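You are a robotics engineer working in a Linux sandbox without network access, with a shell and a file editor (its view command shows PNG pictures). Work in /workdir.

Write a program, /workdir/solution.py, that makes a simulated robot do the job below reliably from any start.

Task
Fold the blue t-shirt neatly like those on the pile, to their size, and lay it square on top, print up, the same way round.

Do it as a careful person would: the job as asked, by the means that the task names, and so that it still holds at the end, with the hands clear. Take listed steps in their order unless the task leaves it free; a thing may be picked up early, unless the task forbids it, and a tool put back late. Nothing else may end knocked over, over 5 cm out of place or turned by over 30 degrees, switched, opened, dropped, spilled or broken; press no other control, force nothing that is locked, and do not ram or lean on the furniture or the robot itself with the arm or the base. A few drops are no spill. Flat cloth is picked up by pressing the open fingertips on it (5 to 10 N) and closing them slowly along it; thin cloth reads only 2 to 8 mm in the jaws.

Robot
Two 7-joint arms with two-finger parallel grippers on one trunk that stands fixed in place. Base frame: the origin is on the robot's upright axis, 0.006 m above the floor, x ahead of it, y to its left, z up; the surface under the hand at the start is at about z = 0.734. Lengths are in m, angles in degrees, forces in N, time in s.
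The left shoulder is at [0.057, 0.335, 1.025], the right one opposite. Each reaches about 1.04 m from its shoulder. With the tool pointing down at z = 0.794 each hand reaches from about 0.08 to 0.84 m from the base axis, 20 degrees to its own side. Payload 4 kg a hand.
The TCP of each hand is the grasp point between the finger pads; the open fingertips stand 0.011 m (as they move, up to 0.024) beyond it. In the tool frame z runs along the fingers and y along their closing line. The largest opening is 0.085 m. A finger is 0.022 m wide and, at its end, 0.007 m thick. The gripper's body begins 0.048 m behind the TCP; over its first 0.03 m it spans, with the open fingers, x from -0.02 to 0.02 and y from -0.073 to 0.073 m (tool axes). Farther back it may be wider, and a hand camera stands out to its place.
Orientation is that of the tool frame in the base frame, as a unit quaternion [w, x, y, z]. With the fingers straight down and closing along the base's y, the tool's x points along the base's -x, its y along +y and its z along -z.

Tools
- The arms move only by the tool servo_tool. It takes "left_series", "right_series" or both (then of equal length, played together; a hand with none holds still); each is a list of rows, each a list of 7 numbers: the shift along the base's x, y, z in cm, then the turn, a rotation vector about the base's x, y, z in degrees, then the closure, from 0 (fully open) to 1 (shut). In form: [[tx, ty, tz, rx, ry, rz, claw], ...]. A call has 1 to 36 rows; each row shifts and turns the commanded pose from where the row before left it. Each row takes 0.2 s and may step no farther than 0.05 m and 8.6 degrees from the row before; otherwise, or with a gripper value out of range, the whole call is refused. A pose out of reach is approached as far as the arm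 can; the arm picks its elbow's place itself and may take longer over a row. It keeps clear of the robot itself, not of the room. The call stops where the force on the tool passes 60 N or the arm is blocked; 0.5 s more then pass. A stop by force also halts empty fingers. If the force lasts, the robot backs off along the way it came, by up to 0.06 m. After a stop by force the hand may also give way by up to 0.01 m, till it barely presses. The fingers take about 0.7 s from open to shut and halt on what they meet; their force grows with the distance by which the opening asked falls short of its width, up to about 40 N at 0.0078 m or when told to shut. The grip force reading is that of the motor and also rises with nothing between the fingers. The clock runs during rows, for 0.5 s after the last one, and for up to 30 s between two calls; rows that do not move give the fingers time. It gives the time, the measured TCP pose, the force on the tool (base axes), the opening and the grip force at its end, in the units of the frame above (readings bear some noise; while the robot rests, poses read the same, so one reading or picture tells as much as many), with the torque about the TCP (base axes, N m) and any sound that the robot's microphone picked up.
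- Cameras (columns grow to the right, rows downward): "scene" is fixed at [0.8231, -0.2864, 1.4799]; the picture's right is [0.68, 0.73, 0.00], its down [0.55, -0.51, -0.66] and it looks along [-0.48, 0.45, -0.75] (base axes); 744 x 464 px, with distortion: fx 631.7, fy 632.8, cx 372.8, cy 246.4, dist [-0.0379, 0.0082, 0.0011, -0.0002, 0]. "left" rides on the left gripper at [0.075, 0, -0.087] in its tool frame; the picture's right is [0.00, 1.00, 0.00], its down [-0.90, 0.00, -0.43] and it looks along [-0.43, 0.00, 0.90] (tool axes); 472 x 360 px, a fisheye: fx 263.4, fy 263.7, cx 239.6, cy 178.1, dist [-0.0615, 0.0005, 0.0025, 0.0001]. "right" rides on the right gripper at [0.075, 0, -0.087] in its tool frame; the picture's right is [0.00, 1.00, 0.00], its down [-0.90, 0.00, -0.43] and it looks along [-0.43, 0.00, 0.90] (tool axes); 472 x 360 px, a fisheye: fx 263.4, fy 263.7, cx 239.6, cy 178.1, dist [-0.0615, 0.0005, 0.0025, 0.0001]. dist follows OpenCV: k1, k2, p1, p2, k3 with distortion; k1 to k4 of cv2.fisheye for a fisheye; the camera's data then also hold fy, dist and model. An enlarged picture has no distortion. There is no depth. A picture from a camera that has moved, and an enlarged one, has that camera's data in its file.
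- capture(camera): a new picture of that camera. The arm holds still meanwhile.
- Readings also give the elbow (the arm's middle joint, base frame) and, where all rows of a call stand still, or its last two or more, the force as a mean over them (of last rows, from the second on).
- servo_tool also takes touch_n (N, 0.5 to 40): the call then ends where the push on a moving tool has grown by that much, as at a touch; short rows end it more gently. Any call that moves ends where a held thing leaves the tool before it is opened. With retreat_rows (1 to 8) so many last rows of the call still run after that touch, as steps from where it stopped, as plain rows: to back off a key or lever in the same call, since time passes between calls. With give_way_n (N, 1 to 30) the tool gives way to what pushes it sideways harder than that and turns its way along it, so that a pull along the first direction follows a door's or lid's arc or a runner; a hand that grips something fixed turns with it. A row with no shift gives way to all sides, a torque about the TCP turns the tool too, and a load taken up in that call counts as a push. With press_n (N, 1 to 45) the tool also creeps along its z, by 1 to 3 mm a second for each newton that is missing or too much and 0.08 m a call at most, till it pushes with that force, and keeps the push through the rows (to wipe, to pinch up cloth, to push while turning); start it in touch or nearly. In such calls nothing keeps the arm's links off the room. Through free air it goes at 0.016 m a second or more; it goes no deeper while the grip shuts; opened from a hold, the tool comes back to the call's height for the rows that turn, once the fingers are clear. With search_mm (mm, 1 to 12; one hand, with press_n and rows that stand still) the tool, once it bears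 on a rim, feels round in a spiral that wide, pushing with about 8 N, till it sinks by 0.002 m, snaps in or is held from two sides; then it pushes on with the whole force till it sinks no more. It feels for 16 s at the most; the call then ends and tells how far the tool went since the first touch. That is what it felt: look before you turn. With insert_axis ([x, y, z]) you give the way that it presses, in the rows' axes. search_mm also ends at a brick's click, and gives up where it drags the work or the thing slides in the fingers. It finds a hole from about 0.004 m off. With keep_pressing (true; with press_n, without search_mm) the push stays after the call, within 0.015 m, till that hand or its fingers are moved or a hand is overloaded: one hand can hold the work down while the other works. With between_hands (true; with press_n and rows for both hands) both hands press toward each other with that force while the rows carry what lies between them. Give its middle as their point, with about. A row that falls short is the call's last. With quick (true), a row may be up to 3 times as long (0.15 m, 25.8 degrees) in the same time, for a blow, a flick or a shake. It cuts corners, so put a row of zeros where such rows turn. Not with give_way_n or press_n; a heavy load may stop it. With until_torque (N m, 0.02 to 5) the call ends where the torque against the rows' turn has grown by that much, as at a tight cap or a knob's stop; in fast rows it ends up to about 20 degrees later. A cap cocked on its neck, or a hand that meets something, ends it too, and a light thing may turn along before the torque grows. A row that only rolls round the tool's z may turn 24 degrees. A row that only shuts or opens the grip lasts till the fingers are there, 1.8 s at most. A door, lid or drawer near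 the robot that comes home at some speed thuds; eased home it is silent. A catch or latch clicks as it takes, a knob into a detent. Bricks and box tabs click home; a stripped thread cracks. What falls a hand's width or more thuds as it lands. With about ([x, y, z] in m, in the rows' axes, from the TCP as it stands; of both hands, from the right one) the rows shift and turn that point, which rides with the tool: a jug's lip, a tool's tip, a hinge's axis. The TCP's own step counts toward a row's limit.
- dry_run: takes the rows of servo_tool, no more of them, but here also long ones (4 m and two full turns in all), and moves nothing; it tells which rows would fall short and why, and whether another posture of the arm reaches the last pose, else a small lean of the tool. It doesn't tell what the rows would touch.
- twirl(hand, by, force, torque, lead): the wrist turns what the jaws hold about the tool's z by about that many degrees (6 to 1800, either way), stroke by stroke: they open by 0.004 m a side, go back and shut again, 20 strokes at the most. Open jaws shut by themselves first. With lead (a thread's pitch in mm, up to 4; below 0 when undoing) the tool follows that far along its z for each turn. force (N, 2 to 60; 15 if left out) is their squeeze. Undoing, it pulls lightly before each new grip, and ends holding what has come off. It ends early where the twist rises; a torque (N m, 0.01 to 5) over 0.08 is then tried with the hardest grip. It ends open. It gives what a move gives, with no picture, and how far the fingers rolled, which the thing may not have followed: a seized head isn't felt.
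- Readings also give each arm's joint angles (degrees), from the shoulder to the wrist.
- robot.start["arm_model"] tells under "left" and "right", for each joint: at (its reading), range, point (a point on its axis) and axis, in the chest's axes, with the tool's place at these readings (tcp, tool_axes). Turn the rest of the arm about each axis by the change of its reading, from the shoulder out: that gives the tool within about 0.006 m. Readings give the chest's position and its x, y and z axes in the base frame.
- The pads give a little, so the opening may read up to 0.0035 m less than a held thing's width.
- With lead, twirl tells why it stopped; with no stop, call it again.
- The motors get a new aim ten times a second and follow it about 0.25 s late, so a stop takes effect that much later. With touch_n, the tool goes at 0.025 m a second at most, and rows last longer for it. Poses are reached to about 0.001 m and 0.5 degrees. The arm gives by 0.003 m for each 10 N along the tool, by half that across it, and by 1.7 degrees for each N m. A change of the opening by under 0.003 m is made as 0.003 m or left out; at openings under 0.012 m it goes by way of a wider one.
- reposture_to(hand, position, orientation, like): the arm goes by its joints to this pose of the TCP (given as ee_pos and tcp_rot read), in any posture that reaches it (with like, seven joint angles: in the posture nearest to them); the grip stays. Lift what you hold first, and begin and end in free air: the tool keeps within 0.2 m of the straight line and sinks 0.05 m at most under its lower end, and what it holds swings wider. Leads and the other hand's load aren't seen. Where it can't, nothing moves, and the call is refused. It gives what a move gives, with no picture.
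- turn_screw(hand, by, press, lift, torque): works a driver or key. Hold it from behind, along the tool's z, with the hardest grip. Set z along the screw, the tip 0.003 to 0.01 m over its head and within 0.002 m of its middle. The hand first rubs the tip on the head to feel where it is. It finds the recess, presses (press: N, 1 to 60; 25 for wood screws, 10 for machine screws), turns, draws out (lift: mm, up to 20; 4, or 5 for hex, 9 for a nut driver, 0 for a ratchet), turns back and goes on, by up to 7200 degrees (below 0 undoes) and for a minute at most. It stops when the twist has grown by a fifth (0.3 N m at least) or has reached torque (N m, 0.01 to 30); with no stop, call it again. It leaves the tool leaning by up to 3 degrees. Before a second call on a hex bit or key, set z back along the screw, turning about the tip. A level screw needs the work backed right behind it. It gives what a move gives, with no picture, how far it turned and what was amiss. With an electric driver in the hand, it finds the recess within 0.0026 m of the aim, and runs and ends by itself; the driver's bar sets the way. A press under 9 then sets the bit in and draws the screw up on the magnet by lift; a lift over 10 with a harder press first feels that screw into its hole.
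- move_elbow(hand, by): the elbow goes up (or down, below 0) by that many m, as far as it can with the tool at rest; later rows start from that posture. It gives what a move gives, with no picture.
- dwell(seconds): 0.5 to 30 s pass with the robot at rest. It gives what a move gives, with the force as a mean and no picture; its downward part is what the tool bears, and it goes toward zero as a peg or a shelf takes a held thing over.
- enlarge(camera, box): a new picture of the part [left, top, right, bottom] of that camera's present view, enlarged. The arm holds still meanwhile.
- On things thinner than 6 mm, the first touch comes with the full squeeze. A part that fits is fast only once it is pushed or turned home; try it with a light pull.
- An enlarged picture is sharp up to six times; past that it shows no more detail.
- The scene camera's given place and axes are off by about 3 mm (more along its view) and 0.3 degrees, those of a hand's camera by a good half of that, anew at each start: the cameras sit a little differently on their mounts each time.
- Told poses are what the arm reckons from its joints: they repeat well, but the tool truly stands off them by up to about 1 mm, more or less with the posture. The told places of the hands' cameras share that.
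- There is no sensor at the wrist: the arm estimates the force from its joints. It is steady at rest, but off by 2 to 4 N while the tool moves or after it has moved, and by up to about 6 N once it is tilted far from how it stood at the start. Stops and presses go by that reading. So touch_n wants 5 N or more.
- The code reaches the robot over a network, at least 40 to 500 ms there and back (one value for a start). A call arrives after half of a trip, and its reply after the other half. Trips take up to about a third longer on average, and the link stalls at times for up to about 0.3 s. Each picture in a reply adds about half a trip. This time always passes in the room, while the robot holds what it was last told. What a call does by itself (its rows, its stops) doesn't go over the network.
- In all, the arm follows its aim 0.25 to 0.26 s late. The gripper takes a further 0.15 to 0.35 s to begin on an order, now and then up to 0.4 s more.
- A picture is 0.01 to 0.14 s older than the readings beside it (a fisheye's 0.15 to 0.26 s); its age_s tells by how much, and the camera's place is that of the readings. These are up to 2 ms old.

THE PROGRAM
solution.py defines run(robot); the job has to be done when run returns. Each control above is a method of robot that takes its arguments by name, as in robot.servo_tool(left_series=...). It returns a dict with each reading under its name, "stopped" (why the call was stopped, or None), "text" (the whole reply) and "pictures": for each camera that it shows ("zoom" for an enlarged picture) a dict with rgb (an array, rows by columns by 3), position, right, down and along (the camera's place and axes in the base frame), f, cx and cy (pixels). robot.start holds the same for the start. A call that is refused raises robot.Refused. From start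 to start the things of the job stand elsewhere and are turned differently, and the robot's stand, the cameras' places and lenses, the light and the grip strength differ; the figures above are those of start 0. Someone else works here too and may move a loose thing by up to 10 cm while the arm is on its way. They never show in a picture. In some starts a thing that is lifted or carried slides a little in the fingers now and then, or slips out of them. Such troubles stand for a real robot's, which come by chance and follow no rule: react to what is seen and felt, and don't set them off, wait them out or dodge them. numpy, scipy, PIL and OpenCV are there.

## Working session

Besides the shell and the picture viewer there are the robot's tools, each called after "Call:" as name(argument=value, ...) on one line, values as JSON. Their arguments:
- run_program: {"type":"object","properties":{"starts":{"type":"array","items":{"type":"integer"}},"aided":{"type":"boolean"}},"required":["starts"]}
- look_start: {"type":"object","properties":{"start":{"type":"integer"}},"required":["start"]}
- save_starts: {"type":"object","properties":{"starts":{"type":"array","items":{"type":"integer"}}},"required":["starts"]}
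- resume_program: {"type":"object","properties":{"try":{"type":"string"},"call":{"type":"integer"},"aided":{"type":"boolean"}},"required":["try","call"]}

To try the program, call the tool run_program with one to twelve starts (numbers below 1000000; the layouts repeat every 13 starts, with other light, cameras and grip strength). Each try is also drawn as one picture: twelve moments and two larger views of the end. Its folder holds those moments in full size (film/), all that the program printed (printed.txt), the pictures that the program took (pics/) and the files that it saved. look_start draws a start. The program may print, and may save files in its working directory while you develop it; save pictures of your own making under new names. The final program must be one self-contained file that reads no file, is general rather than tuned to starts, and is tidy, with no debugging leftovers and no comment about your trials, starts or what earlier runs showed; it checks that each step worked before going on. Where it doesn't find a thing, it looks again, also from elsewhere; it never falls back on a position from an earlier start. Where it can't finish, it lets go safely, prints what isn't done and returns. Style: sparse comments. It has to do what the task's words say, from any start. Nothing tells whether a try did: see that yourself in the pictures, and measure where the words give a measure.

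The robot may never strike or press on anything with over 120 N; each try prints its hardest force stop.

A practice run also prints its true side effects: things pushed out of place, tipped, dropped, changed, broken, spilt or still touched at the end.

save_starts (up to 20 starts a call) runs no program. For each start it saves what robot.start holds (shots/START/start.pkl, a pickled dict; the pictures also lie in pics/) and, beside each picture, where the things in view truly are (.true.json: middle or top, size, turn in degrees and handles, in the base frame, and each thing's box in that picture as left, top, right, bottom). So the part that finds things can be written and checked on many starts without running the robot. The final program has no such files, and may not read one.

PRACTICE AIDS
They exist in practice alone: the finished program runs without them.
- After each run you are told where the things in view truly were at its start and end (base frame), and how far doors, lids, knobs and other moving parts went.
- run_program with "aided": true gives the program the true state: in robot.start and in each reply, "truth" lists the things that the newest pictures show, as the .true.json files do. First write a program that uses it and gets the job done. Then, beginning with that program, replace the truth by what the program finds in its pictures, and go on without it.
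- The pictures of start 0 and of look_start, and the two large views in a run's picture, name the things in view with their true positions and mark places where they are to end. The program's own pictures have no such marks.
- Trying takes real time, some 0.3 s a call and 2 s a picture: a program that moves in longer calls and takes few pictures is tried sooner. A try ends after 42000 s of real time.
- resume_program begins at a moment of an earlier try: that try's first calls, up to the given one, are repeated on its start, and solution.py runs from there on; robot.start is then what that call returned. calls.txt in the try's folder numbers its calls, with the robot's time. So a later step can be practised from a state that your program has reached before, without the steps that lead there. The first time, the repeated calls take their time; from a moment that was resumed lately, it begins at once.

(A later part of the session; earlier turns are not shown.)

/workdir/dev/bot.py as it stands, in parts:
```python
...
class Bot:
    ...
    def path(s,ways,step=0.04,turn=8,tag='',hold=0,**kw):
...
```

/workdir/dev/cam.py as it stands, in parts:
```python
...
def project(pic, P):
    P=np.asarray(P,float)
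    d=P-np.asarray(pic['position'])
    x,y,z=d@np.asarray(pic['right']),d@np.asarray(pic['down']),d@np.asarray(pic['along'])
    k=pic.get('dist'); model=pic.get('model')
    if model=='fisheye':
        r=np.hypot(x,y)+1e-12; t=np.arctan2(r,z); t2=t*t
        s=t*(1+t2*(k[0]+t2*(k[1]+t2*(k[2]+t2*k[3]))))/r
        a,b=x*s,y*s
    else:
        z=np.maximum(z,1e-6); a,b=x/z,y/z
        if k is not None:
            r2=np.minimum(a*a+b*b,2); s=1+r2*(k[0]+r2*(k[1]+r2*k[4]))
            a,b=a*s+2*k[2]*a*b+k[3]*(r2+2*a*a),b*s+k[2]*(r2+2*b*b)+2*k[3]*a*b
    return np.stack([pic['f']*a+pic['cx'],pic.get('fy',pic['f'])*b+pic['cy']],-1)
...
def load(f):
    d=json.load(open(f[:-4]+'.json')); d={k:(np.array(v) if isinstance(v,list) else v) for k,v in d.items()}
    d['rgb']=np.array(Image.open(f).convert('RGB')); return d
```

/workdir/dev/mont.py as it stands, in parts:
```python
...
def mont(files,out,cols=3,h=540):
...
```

View /workdir/v/m.png

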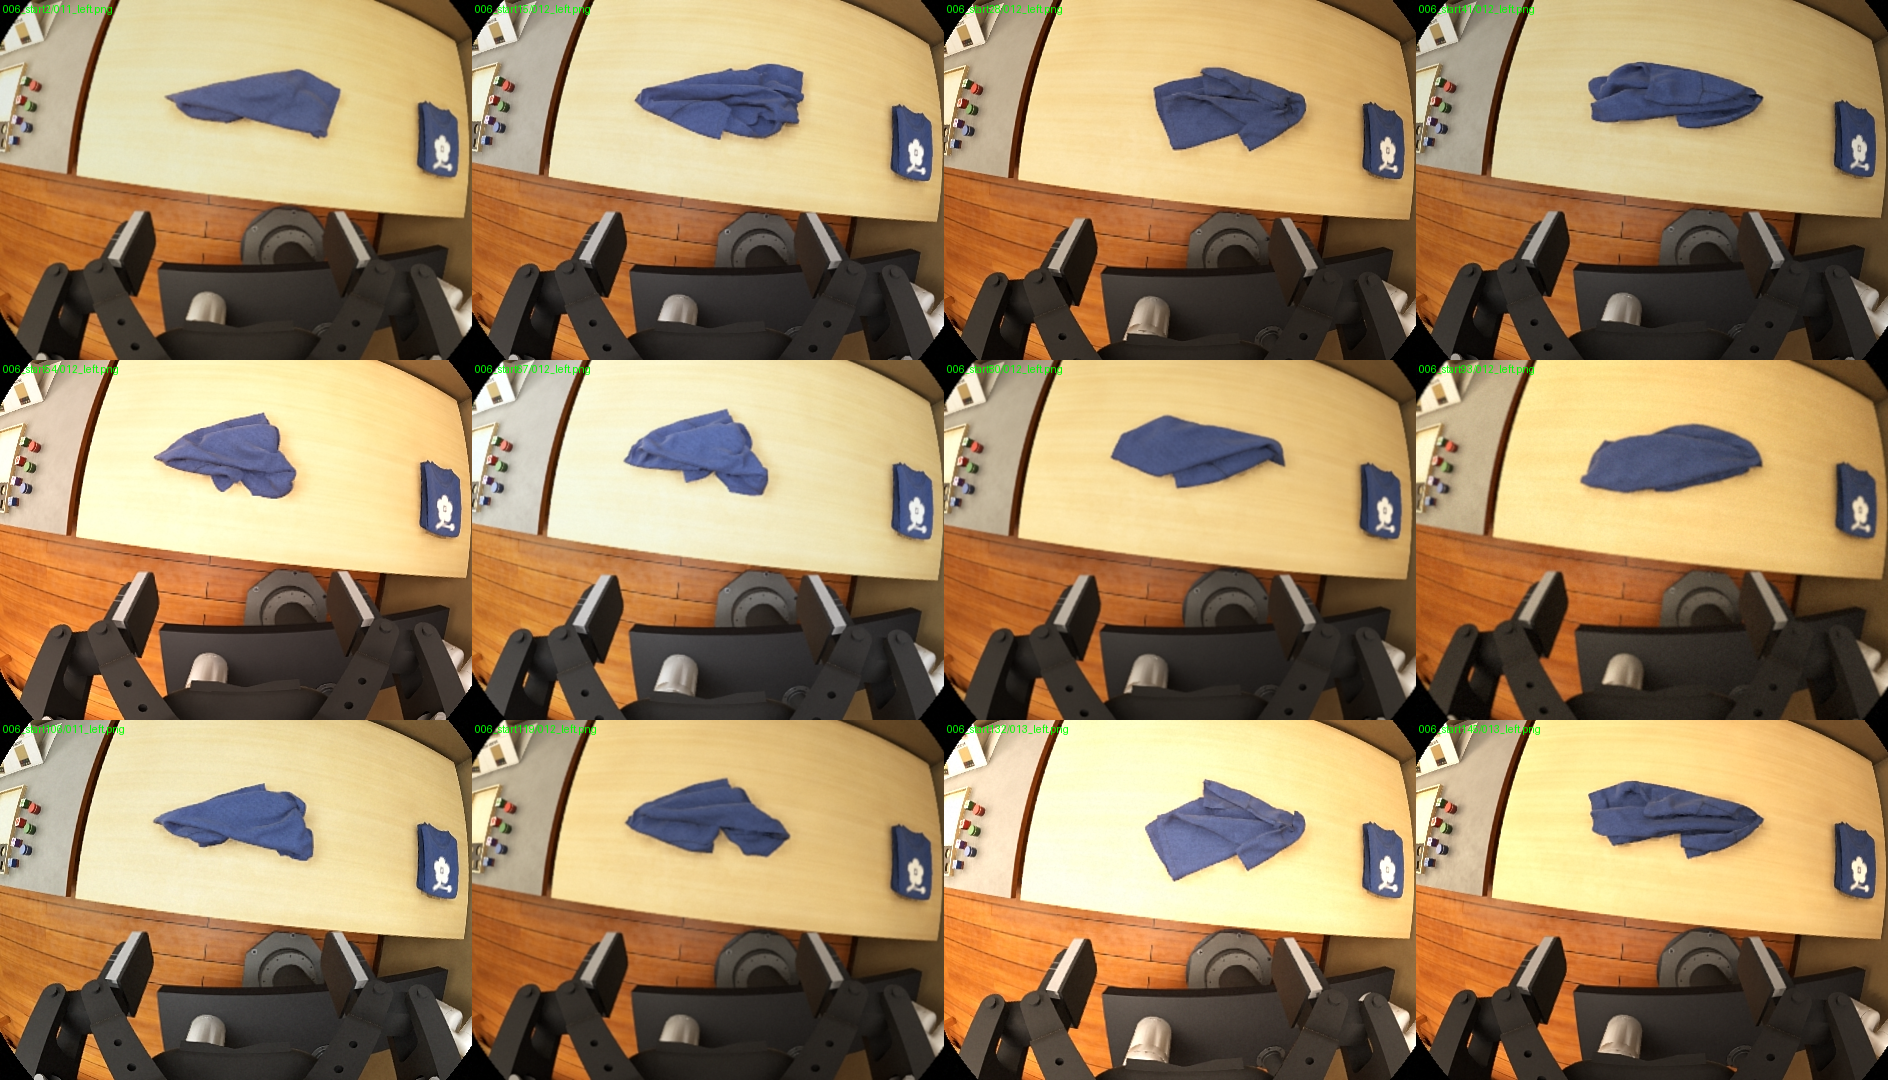

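```bash
cd /workdir; python3 -c "
import sys;sys.path.insert(0,'dev')
from cam import *; from mont import mont
ims=[]
for k in (1,2,3):
  for s in [2,15,28,41,54,67]:
    fs=sorted(glob.glob(f'runs/005_start{s}/pics/*_right.png'))
    ims.append(load(fs[k])['rgb'][90:330,120:360])
mont(ims,'v/m.png',6,300)
"; for s in 2 15 28 41 54 67 80 93 106 119 132 145; do grep -E '^#(3|4) ' runs/006_start$s/log.txt | cut -c1-85 | tr '\n' ' '; echo; done
```

```text
#3  t=16.0 real=10 L[0.6061, 0.1119, 0.9392] F[-0.7, -3.5, -0.7] w0.0424 g0.1 R[0.38, #4  t=20.4 real=63 L[0.6063, 0.1113, 0.765] F[0.9, -2.8, 3.1] w0.0036 g39.2 R[0.38, - 
#3  t=20.3 real=14 L[0.606, 0.1122, 0.944] F[-0.5, 1.4, -0.7] w0.0427 g0.1 R[0.3804,  #4  t=29.1 real=181 L[0.6079, 0.1118, 0.7722] F[-1.5, 2.7, 5.1] w0.0038 g11.5 R[0.380 
#3  t=17.3 real=11 L[0.606, 0.1122, 0.9462] F[-0.5, 1.3, 0.4] w0.0424 g0.1 R[0.3803,  #4  t=28.2 real=177 L[0.6059, 0.1117, 0.7716] F[1.2, -0.1, 1.0] w0.0043 g9.9 R[0.38,  
#3  t=21.1 real=13 L[0.6058, 0.1118, 0.944] F[-0.7, 1.6, 0.5] w0.0425 g0.1 R[0.3798,  #4  t=29.7 real=174 L[0.6075, 0.1125, 0.7718] F[0.8, 1.2, 3.6] w0.0032 g13.8 R[0.3797 
#3  t=17.0 real=11 L[0.6056, 0.1126, 0.9469] F[-0.3, 0.7, 0.1] w0.0425 g0.2 R[0.3801, #4  t=26.7 real=143 L[0.6066, 0.1115, 0.7729] F[-0.3, 0.7, 1.7] w0.0036 g35.5 R[0.380 
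#3  t=21.3 real=14 L[0.6059, 0.1122, 0.942] F[0.4, 0.2, 0.6] w0.0424 g0.0 R[0.3799, - #4  t=30.2 real=171 L[0.6076, 0.1113, 0.7705] F[-0.2, -0.9, 6.3] w0.004 g10.6 R[0.379 
#3  t=17.9 real=12 L[0.6059, 0.1123, 0.9407] F[-0.2, 0.6, -0.9] w0.0431 g0.1 R[0.38,  #4  t=27.2 real=141 L[0.6065, 0.1115, 0.7669] F[-2.2, 1.1, 1.0] w0.0037 g35.8 R[0.38, 
#3  t=22.7 real=14 L[0.6061, 0.1124, 0.9412] F[-0.5, 0.1, 1.7] w0.0432 g0.1 R[0.3802, #4  t=31.7 real=172 L[0.6071, 0.1111, 0.7686] F[0.0, 1.4, 6.0] w0.0044 g8.2 R[0.3801, 
#3  t=16.5 real=11 L[0.6063, 0.1123, 0.942] F[1.1, 3.3, 1.7] w0.0432 g0.0 R[0.3802, - #4  t=21.2 real=71 L[0.6053, 0.1113, 0.7676] F[1.6, 0.2, 1.7] w0.0041 g28.0 R[0.3802, 
#3  t=20.8 real=14 L[0.6058, 0.1121, 0.9373] F[-1.1, 1.2, -1.6] w0.0425 g0.0 R[0.3798 #4  t=25.7 real=98 L[0.6076, 0.1122, 0.7655] F[-0.3, -0.4, 6.4] w0.0031 g32.6 R[0.379 
#3  t=16.5 real=11 L[0.6059, 0.1116, 0.9371] F[0.7, -0.7, -0.8] w0.0429 g0.0 R[0.3798 #4  t=25.4 real=142 L[0.6065, 0.1124, 0.7626] F[1.0, 1.3, 1.3] w0.0044 g10.3 R[0.3798 
#3  t=23.2 real=15 L[0.6064, 0.1122, 0.9386] F[0.6, 0.1, 0.6] w0.0425 g0.1 R[0.3803,  #4  t=32.8 real=184 L[0.6065, 0.1113, 0.7673] F[0.3, 0.6, 4.8] w0.004 g7.8 R[0.3802,  
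```

View /workdir/v/m.png

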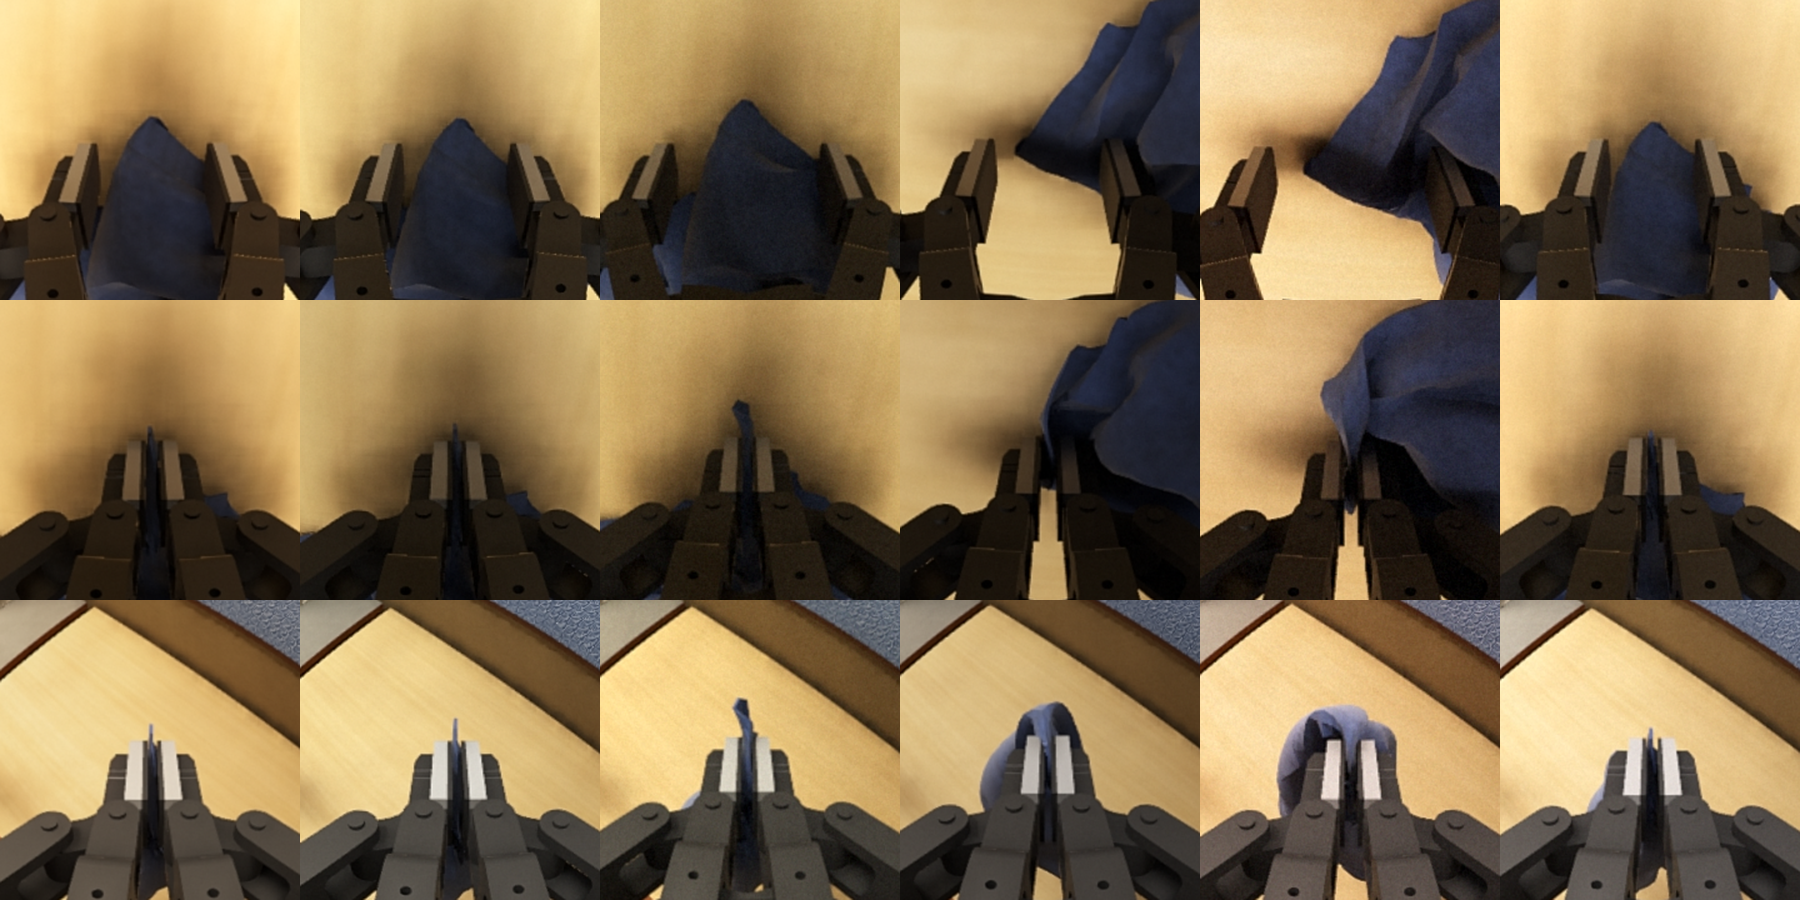

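```bash
cd /workdir; mkdir -p src; cat > src/a_see.py <<'EOF'
"""Spread a crumpled t-shirt, fold it like those on the pile and lay it on top."""
import cv2
import numpy as np
from scipy import ndimage, optimize
from scipy.spatial import cKDTree
from scipy.spatial.transform import Rotation

HANDS = ("left", "right")
OTHER = {"left": "right", "right": "left"}
SIDE = {"left": 1.0, "right": -1.0}

CELL = 0.002                          # top views: rows run along x, columns along y
ORIGIN = np.array([0.1, -1.0])
SHAPE = (560, 1000)


class Failure(Exception):
    pass


def unit(v):
    return v / (np.linalg.norm(v, axis=-1, keepdims=True) + 1e-12)


def heading(v):
    return np.degrees(np.arctan2(v[1], v[0]))


def towards(degrees):
    return np.array([np.cos(np.radians(degrees)), np.sin(np.radians(degrees))])


def left_of(v):
    return np.stack([-v[..., 1], v[..., 0]], -1)


def wrap(degrees):
    return (degrees + 180) % 360 - 180


def dist(a, b):
    return np.linalg.norm(np.subtract(a, b), axis=-1)


class Frame:
    """A place and a heading on the table."""

    def __init__(self, origin, angle):
        self.origin, self.angle = np.array(origin, float), float(angle)
        self.x = towards(angle)
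        self.y = left_of(self.x)

    def world(self, p):
        return self.origin + np.asarray(p, float) @ np.array([self.x, self.y])

    def local(self, p):
        return (np.asarray(p, float) - self.origin) @ np.array([self.x, self.y]).T


# ---------------------------------------------------------------- seeing

def project(pic, points):
    d = points - pic["position"]
    x, y, z = d @ pic["right"], d @ pic["down"], d @ pic["along"]
    r = np.hypot(x, y) + 1e-12
    angle = np.arctan2(r, z)
    k = pic.get("dist", np.zeros(5))
    if pic.get("model") == "fisheye":
        radius = angle * np.polyval([k[3], k[2], k[1], k[0], 1], angle ** 2)
    else:
        t = np.tan(np.minimum(angle, 1.1))
        radius = t * np.polyval([k[4], k[1], k[0], 1], t ** 2)
    u = pic["f"] * x * radius / r + pic["cx"]
    v = pic.get("fy", pic["f"]) * y * radius / r + pic["cy"]
    return u.astype(np.float32), v.astype(np.float32), angle


def cells(points):
    index = np.round((np.asarray(points) - ORIGIN) / CELL).astype(int)
    return tuple(np.moveaxis(np.clip(index, 0, np.array(SHAPE) - 1), -1, 0))


def places(mask):
    return np.argwhere(mask) * CELL + ORIGIN


def area(mask):
    return mask.sum() * CELL ** 2


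def grow(mask, by):
    if by < 0:
        return ~grow(~mask, -by)
    return cv2.distanceTransform((~mask).astype(np.uint8), cv2.DIST_L2, 5) <= by / CELL


def fill(polygon):
    mask = np.zeros(SHAPE, np.uint8)
    corners = np.round((np.asarray(polygon) - ORIGIN)[:, ::-1] / CELL * 16).astype(np.int32)
    return cv2.fillPoly(mask, [corners], 1, shift=4) > 0


def blobs(mask, least):
    labels, count = ndimage.label(mask)
    sizes = np.bincount(labels.ravel())[1:] * CELL ** 2
    return [labels == i + 1 for i in np.argsort(-sizes) if sizes[i] >= least]


def resample(loop, step):
    loop = np.vstack([loop, loop[:1]])
    s = np.r_[0, np.cumsum(dist(loop[1:], loop[:-1]))]
    t = np.linspace(0, s[-1], max(int(s[-1] / step), 8), endpoint=False)
    return np.stack([np.interp(t, s, loop[:, i]) for i in range(2)], 1)


def outline(mask, step=0.003):
    """The rim of a blob, anticlockwise in even steps."""
    loops, _ = cv2.findContours(mask.astype(np.uint8), cv2.RETR_EXTERNAL, cv2.CHAIN_APPROX_NONE)
    loop = max(loops, key=len)[:, 0, ::-1] * CELL + ORIGIN
    if cv2.contourArea(loop.astype(np.float32), True) < 0:
        loop = loop[::-1]
    loop = resample(ndimage.gaussian_filter1d(loop, 1.0, axis=0, mode="wrap"), step)
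    return loop + normals(loop) * CELL / 2


def normals(loop, span=2):
    return -left_of(unit(np.roll(loop, -span, 0) - np.roll(loop, span, 0)))


class View:
    """A picture redrawn as the plane at height z, seen from above."""

    def __init__(self, pic, z):
        self.pic, self.z = pic, z
        grid = np.moveaxis(np.indices(SHAPE), 0, -1) * CELL + ORIGIN
        u, v, angle = project(pic, np.dstack([grid, np.full(SHAPE, z)]))
        rows, columns = pic["rgb"].shape[:2]
        self.seen = (angle < 1.02) & (u > 1) & (v > 1) & (u < columns - 2) & (v < rows - 2)
        self.rgb = cv2.remap(pic["rgb"].astype(np.float32), u, v, cv2.INTER_LINEAR)
        red, green, blue = np.moveaxis(cv2.GaussianBlur(self.rgb, (0, 0), 0.7), -1, 0)
        self.blue = self.seen & (blue - red > 0.06 * (blue + red) + 2) & (blue > 1.08 * green)
        self.red = red

    def garments(self, within):
        """Blue patches, cut off halfway up their blurred edges."""
        core = ndimage.binary_opening(self.blue & within, iterations=2)
        window = np.ones((9, 9), np.uint8)
        low, high = cv2.erode(self.red, window), cv2.dilate(self.red, window)
        dark = (self.red < 0.45 * low + 0.55 * high) | (high < 1.5 * low)
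        mask = ndimage.binary_opening(core | (grow(core, 0.006) & dark))
        return blobs(mask, 0.004)

    def smooth_region(self):
        light = np.log(cv2.GaussianBlur(self.rgb[..., 1], (0, 0), 1.5) + 10)
        smooth = self.seen & (np.hypot(*np.gradient(light)) < 0.012) & ~self.blue
        around = grow(self.blue & ndimage.binary_erosion(self.blue, iterations=10), 0.08)
        found = blobs(grow(smooth, -0.012), 0.05)
        return grow(max(found, key=lambda b: (b & around).sum()), 0.02) if found else None


class Table(Frame):
    """Its origin is on the near edge, straight ahead of the robot."""

    def __init__(self, views):
        regions = [r for r in (v.smooth_region() for v in views) if r is not None]
        if not regions:
            raise Failure("the table was not found")
        points = places(np.any(regions, 0)).astype(np.float32)
        angle = (cv2.minAreaRect(points)[2] + 45) % 90 - 45
        low, high = np.percentile(Frame([0, 0], angle).local(points), [0.1, 99.9], axis=0)
        super().__init__(towards(angle) * low[0], angle)
        self.depth, self.right, self.left = high[0] - low[0], low[1], high[1]
        self.mask = fill(self.world([[0, self.right], [self.depth, self.right],
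                                     [self.depth, self.left], [0, self.left]]))


def print_of(mask):
    """The light print enclosed by a blue patch."""
    holes = blobs(ndimage.binary_fill_holes(mask) & ~mask, 0.0002)
    return np.any(holes, 0) if holes else np.zeros(SHAPE, bool)


class Parcel(Frame):
    """The rectangle of a folded shirt; x points from the print to the collar."""

    def __init__(self, mask):
        self.mask, self.motif = ndimage.binary_fill_holes(mask), print_of(mask)
        self.rim = outline(mask)
        centre, size, angle = cv2.minAreaRect(self.rim.astype(np.float32))
        frame = Frame(centre, angle + (90 if size[1] > size[0] else 0))
        if self.motif.any() and frame.local(places(self.motif).mean(0))[0] > 0:
            frame = Frame(centre, frame.angle + 180)
        p = frame.local(self.rim)
        middle = np.abs(p[:, 0]) < 0.35 * max(size)
        sides = [np.polyfit(*p[middle & (s * p[:, 1] > 0)].T, 1) for s in (1, -1)]
        slope, offset = np.mean(sides, 0)
        frame = Frame(frame.world([0, offset]), frame.angle + np.degrees(np.arctan(slope)))
        p = frame.local(self.rim)
        super().__init__(frame.world([(p[:, 0].min() + p[:, 0].max()) / 2, 0]), wrap(frame.angle))
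        self.length, self.width = np.ptp(p[:, 0]), sides[0][1] - sides[1][1]
        self.fullness = area(self.mask) / (size[0] * size[1])
EOF
cat > dev/t1.py <<'EOF'
import sys,glob,json; sys.path[:0]=['/workdir/dev','/workdir/src']
from cam import load
from a_see import *
for i in range(12):
    tr=[t for c in('right','left','scene') for t in json.load(open(f'/workdir/shots/{i}/pics/000_{c}.true.json'))['things']]
    zt=tr[0]['own_corners'][0][2]-0.001
    ps=[load(sorted(glob.glob(f'/workdir/runs/004_start{i}/pics/*_{h}.png'))[2]) for h in HANDS]
    vs=[View(p,zt) for p in ps]; T=Table(vs)
    print(i,'table',T.origin.round(3),round(T.angle,1),np.round([T.depth,T.right,T.left,T.left-T.right],3),end=' ')
    v=View(ps[1],zt+0.035)
    P=max((Parcel(g) for g in v.garments(T.mask)),key=lambda p:area(p.motif))
    t=[t for t in tr if 'yaw' in t][:1]
    print(P.origin.round(3),np.round([P.angle,P.length,P.width,P.fullness,area(P.motif)*10],3),[(x['centre'][:2],x['yaw']+90) for x in t])
EOF
python3 -c "
import numpy as np; np.set_printoptions(suppress=True); exec(open('dev/t1.py').read())"
```

```text
0 table [0.382 0.036] 5.4 [ 0.694 -0.573  0.684  1.256] [ 0.559 -0.159] [-7.009  0.22   0.179  0.909  0.067] [([0.559, -0.164], -6.0)]
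1 table [ 0.207 -0.008] -2.3 [ 0.696 -0.577  0.681  1.257] [ 0.444 -0.378] [-2.404  0.221  0.185  0.921  0.062] [([0.444, -0.384], -2.0)]
2 table [ 0.319 -0.036] -6.5 [ 0.695 -0.506  0.751  1.258] [ 0.517 -0.361] [-6.337  0.221  0.184  0.923  0.068] [([0.52, -0.366], -6.0)]
3 table [ 0.34  -0.041] -6.8 [ 0.692 -0.551  0.71   1.261] [ 0.558 -0.291] [21.087  0.224  0.185  0.924  0.064] [([0.563, -0.295], 21.0)]
4 table [ 0.297 -0.033] -6.2 [ 0.694 -0.507  0.753  1.26 ] [ 0.576 -0.263] [-27.032   0.219   0.18    0.921   0.063] [([0.579, -0.268], -27.0)]
5 table [ 0.305 -0.034] -6.4 [ 0.695 -0.585  0.673  1.258] [ 0.416 -0.415] [2.447 0.225 0.186 0.91  0.065] [([0.418, -0.421], 3.0)]
6 table [ 0.34  -0.024] -4.0 [ 0.691 -0.65   0.608  1.257] [ 0.519 -0.371] [3.069 0.222 0.184 0.917 0.064] [([0.52, -0.376], 3.0)]
7 table [ 0.443 -0.024] -3.1 [ 0.685 -0.57   0.685  1.255] [ 0.607 -0.258] [-24.572   0.219   0.18    0.927   0.066] [([0.611, -0.261], -24.0)]
8 table [ 0.392 -0.008] -1.2 [ 0.689 -0.638  0.615  1.252] [ 0.654 -0.333] [10.135  0.223  0.184  0.922  0.065] [([0.663, -0.336], 10.0)]
9 table [0.347 0.04 ] 6.7 [ 0.696 -0.542  0.709  1.251] [ 0.613 -0.201] [6.359 0.223 0.181 0.924 0.067] [([0.616, -0.202], 6.0)]
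10 table [0.368 0.017] 2.7 [ 0.69  -0.897  0.357  1.254] [ 0.634 -0.67 ] [27.24   0.222  0.2    0.92   0.061] []
11 table [ 0.343 -0.034] -5.6 [ 0.693 -0.653  0.601  1.254] [ 0.555 -0.444] [18.934  0.22   0.187  0.922  0.063] [([0.56, -0.452], 19.0)]
```

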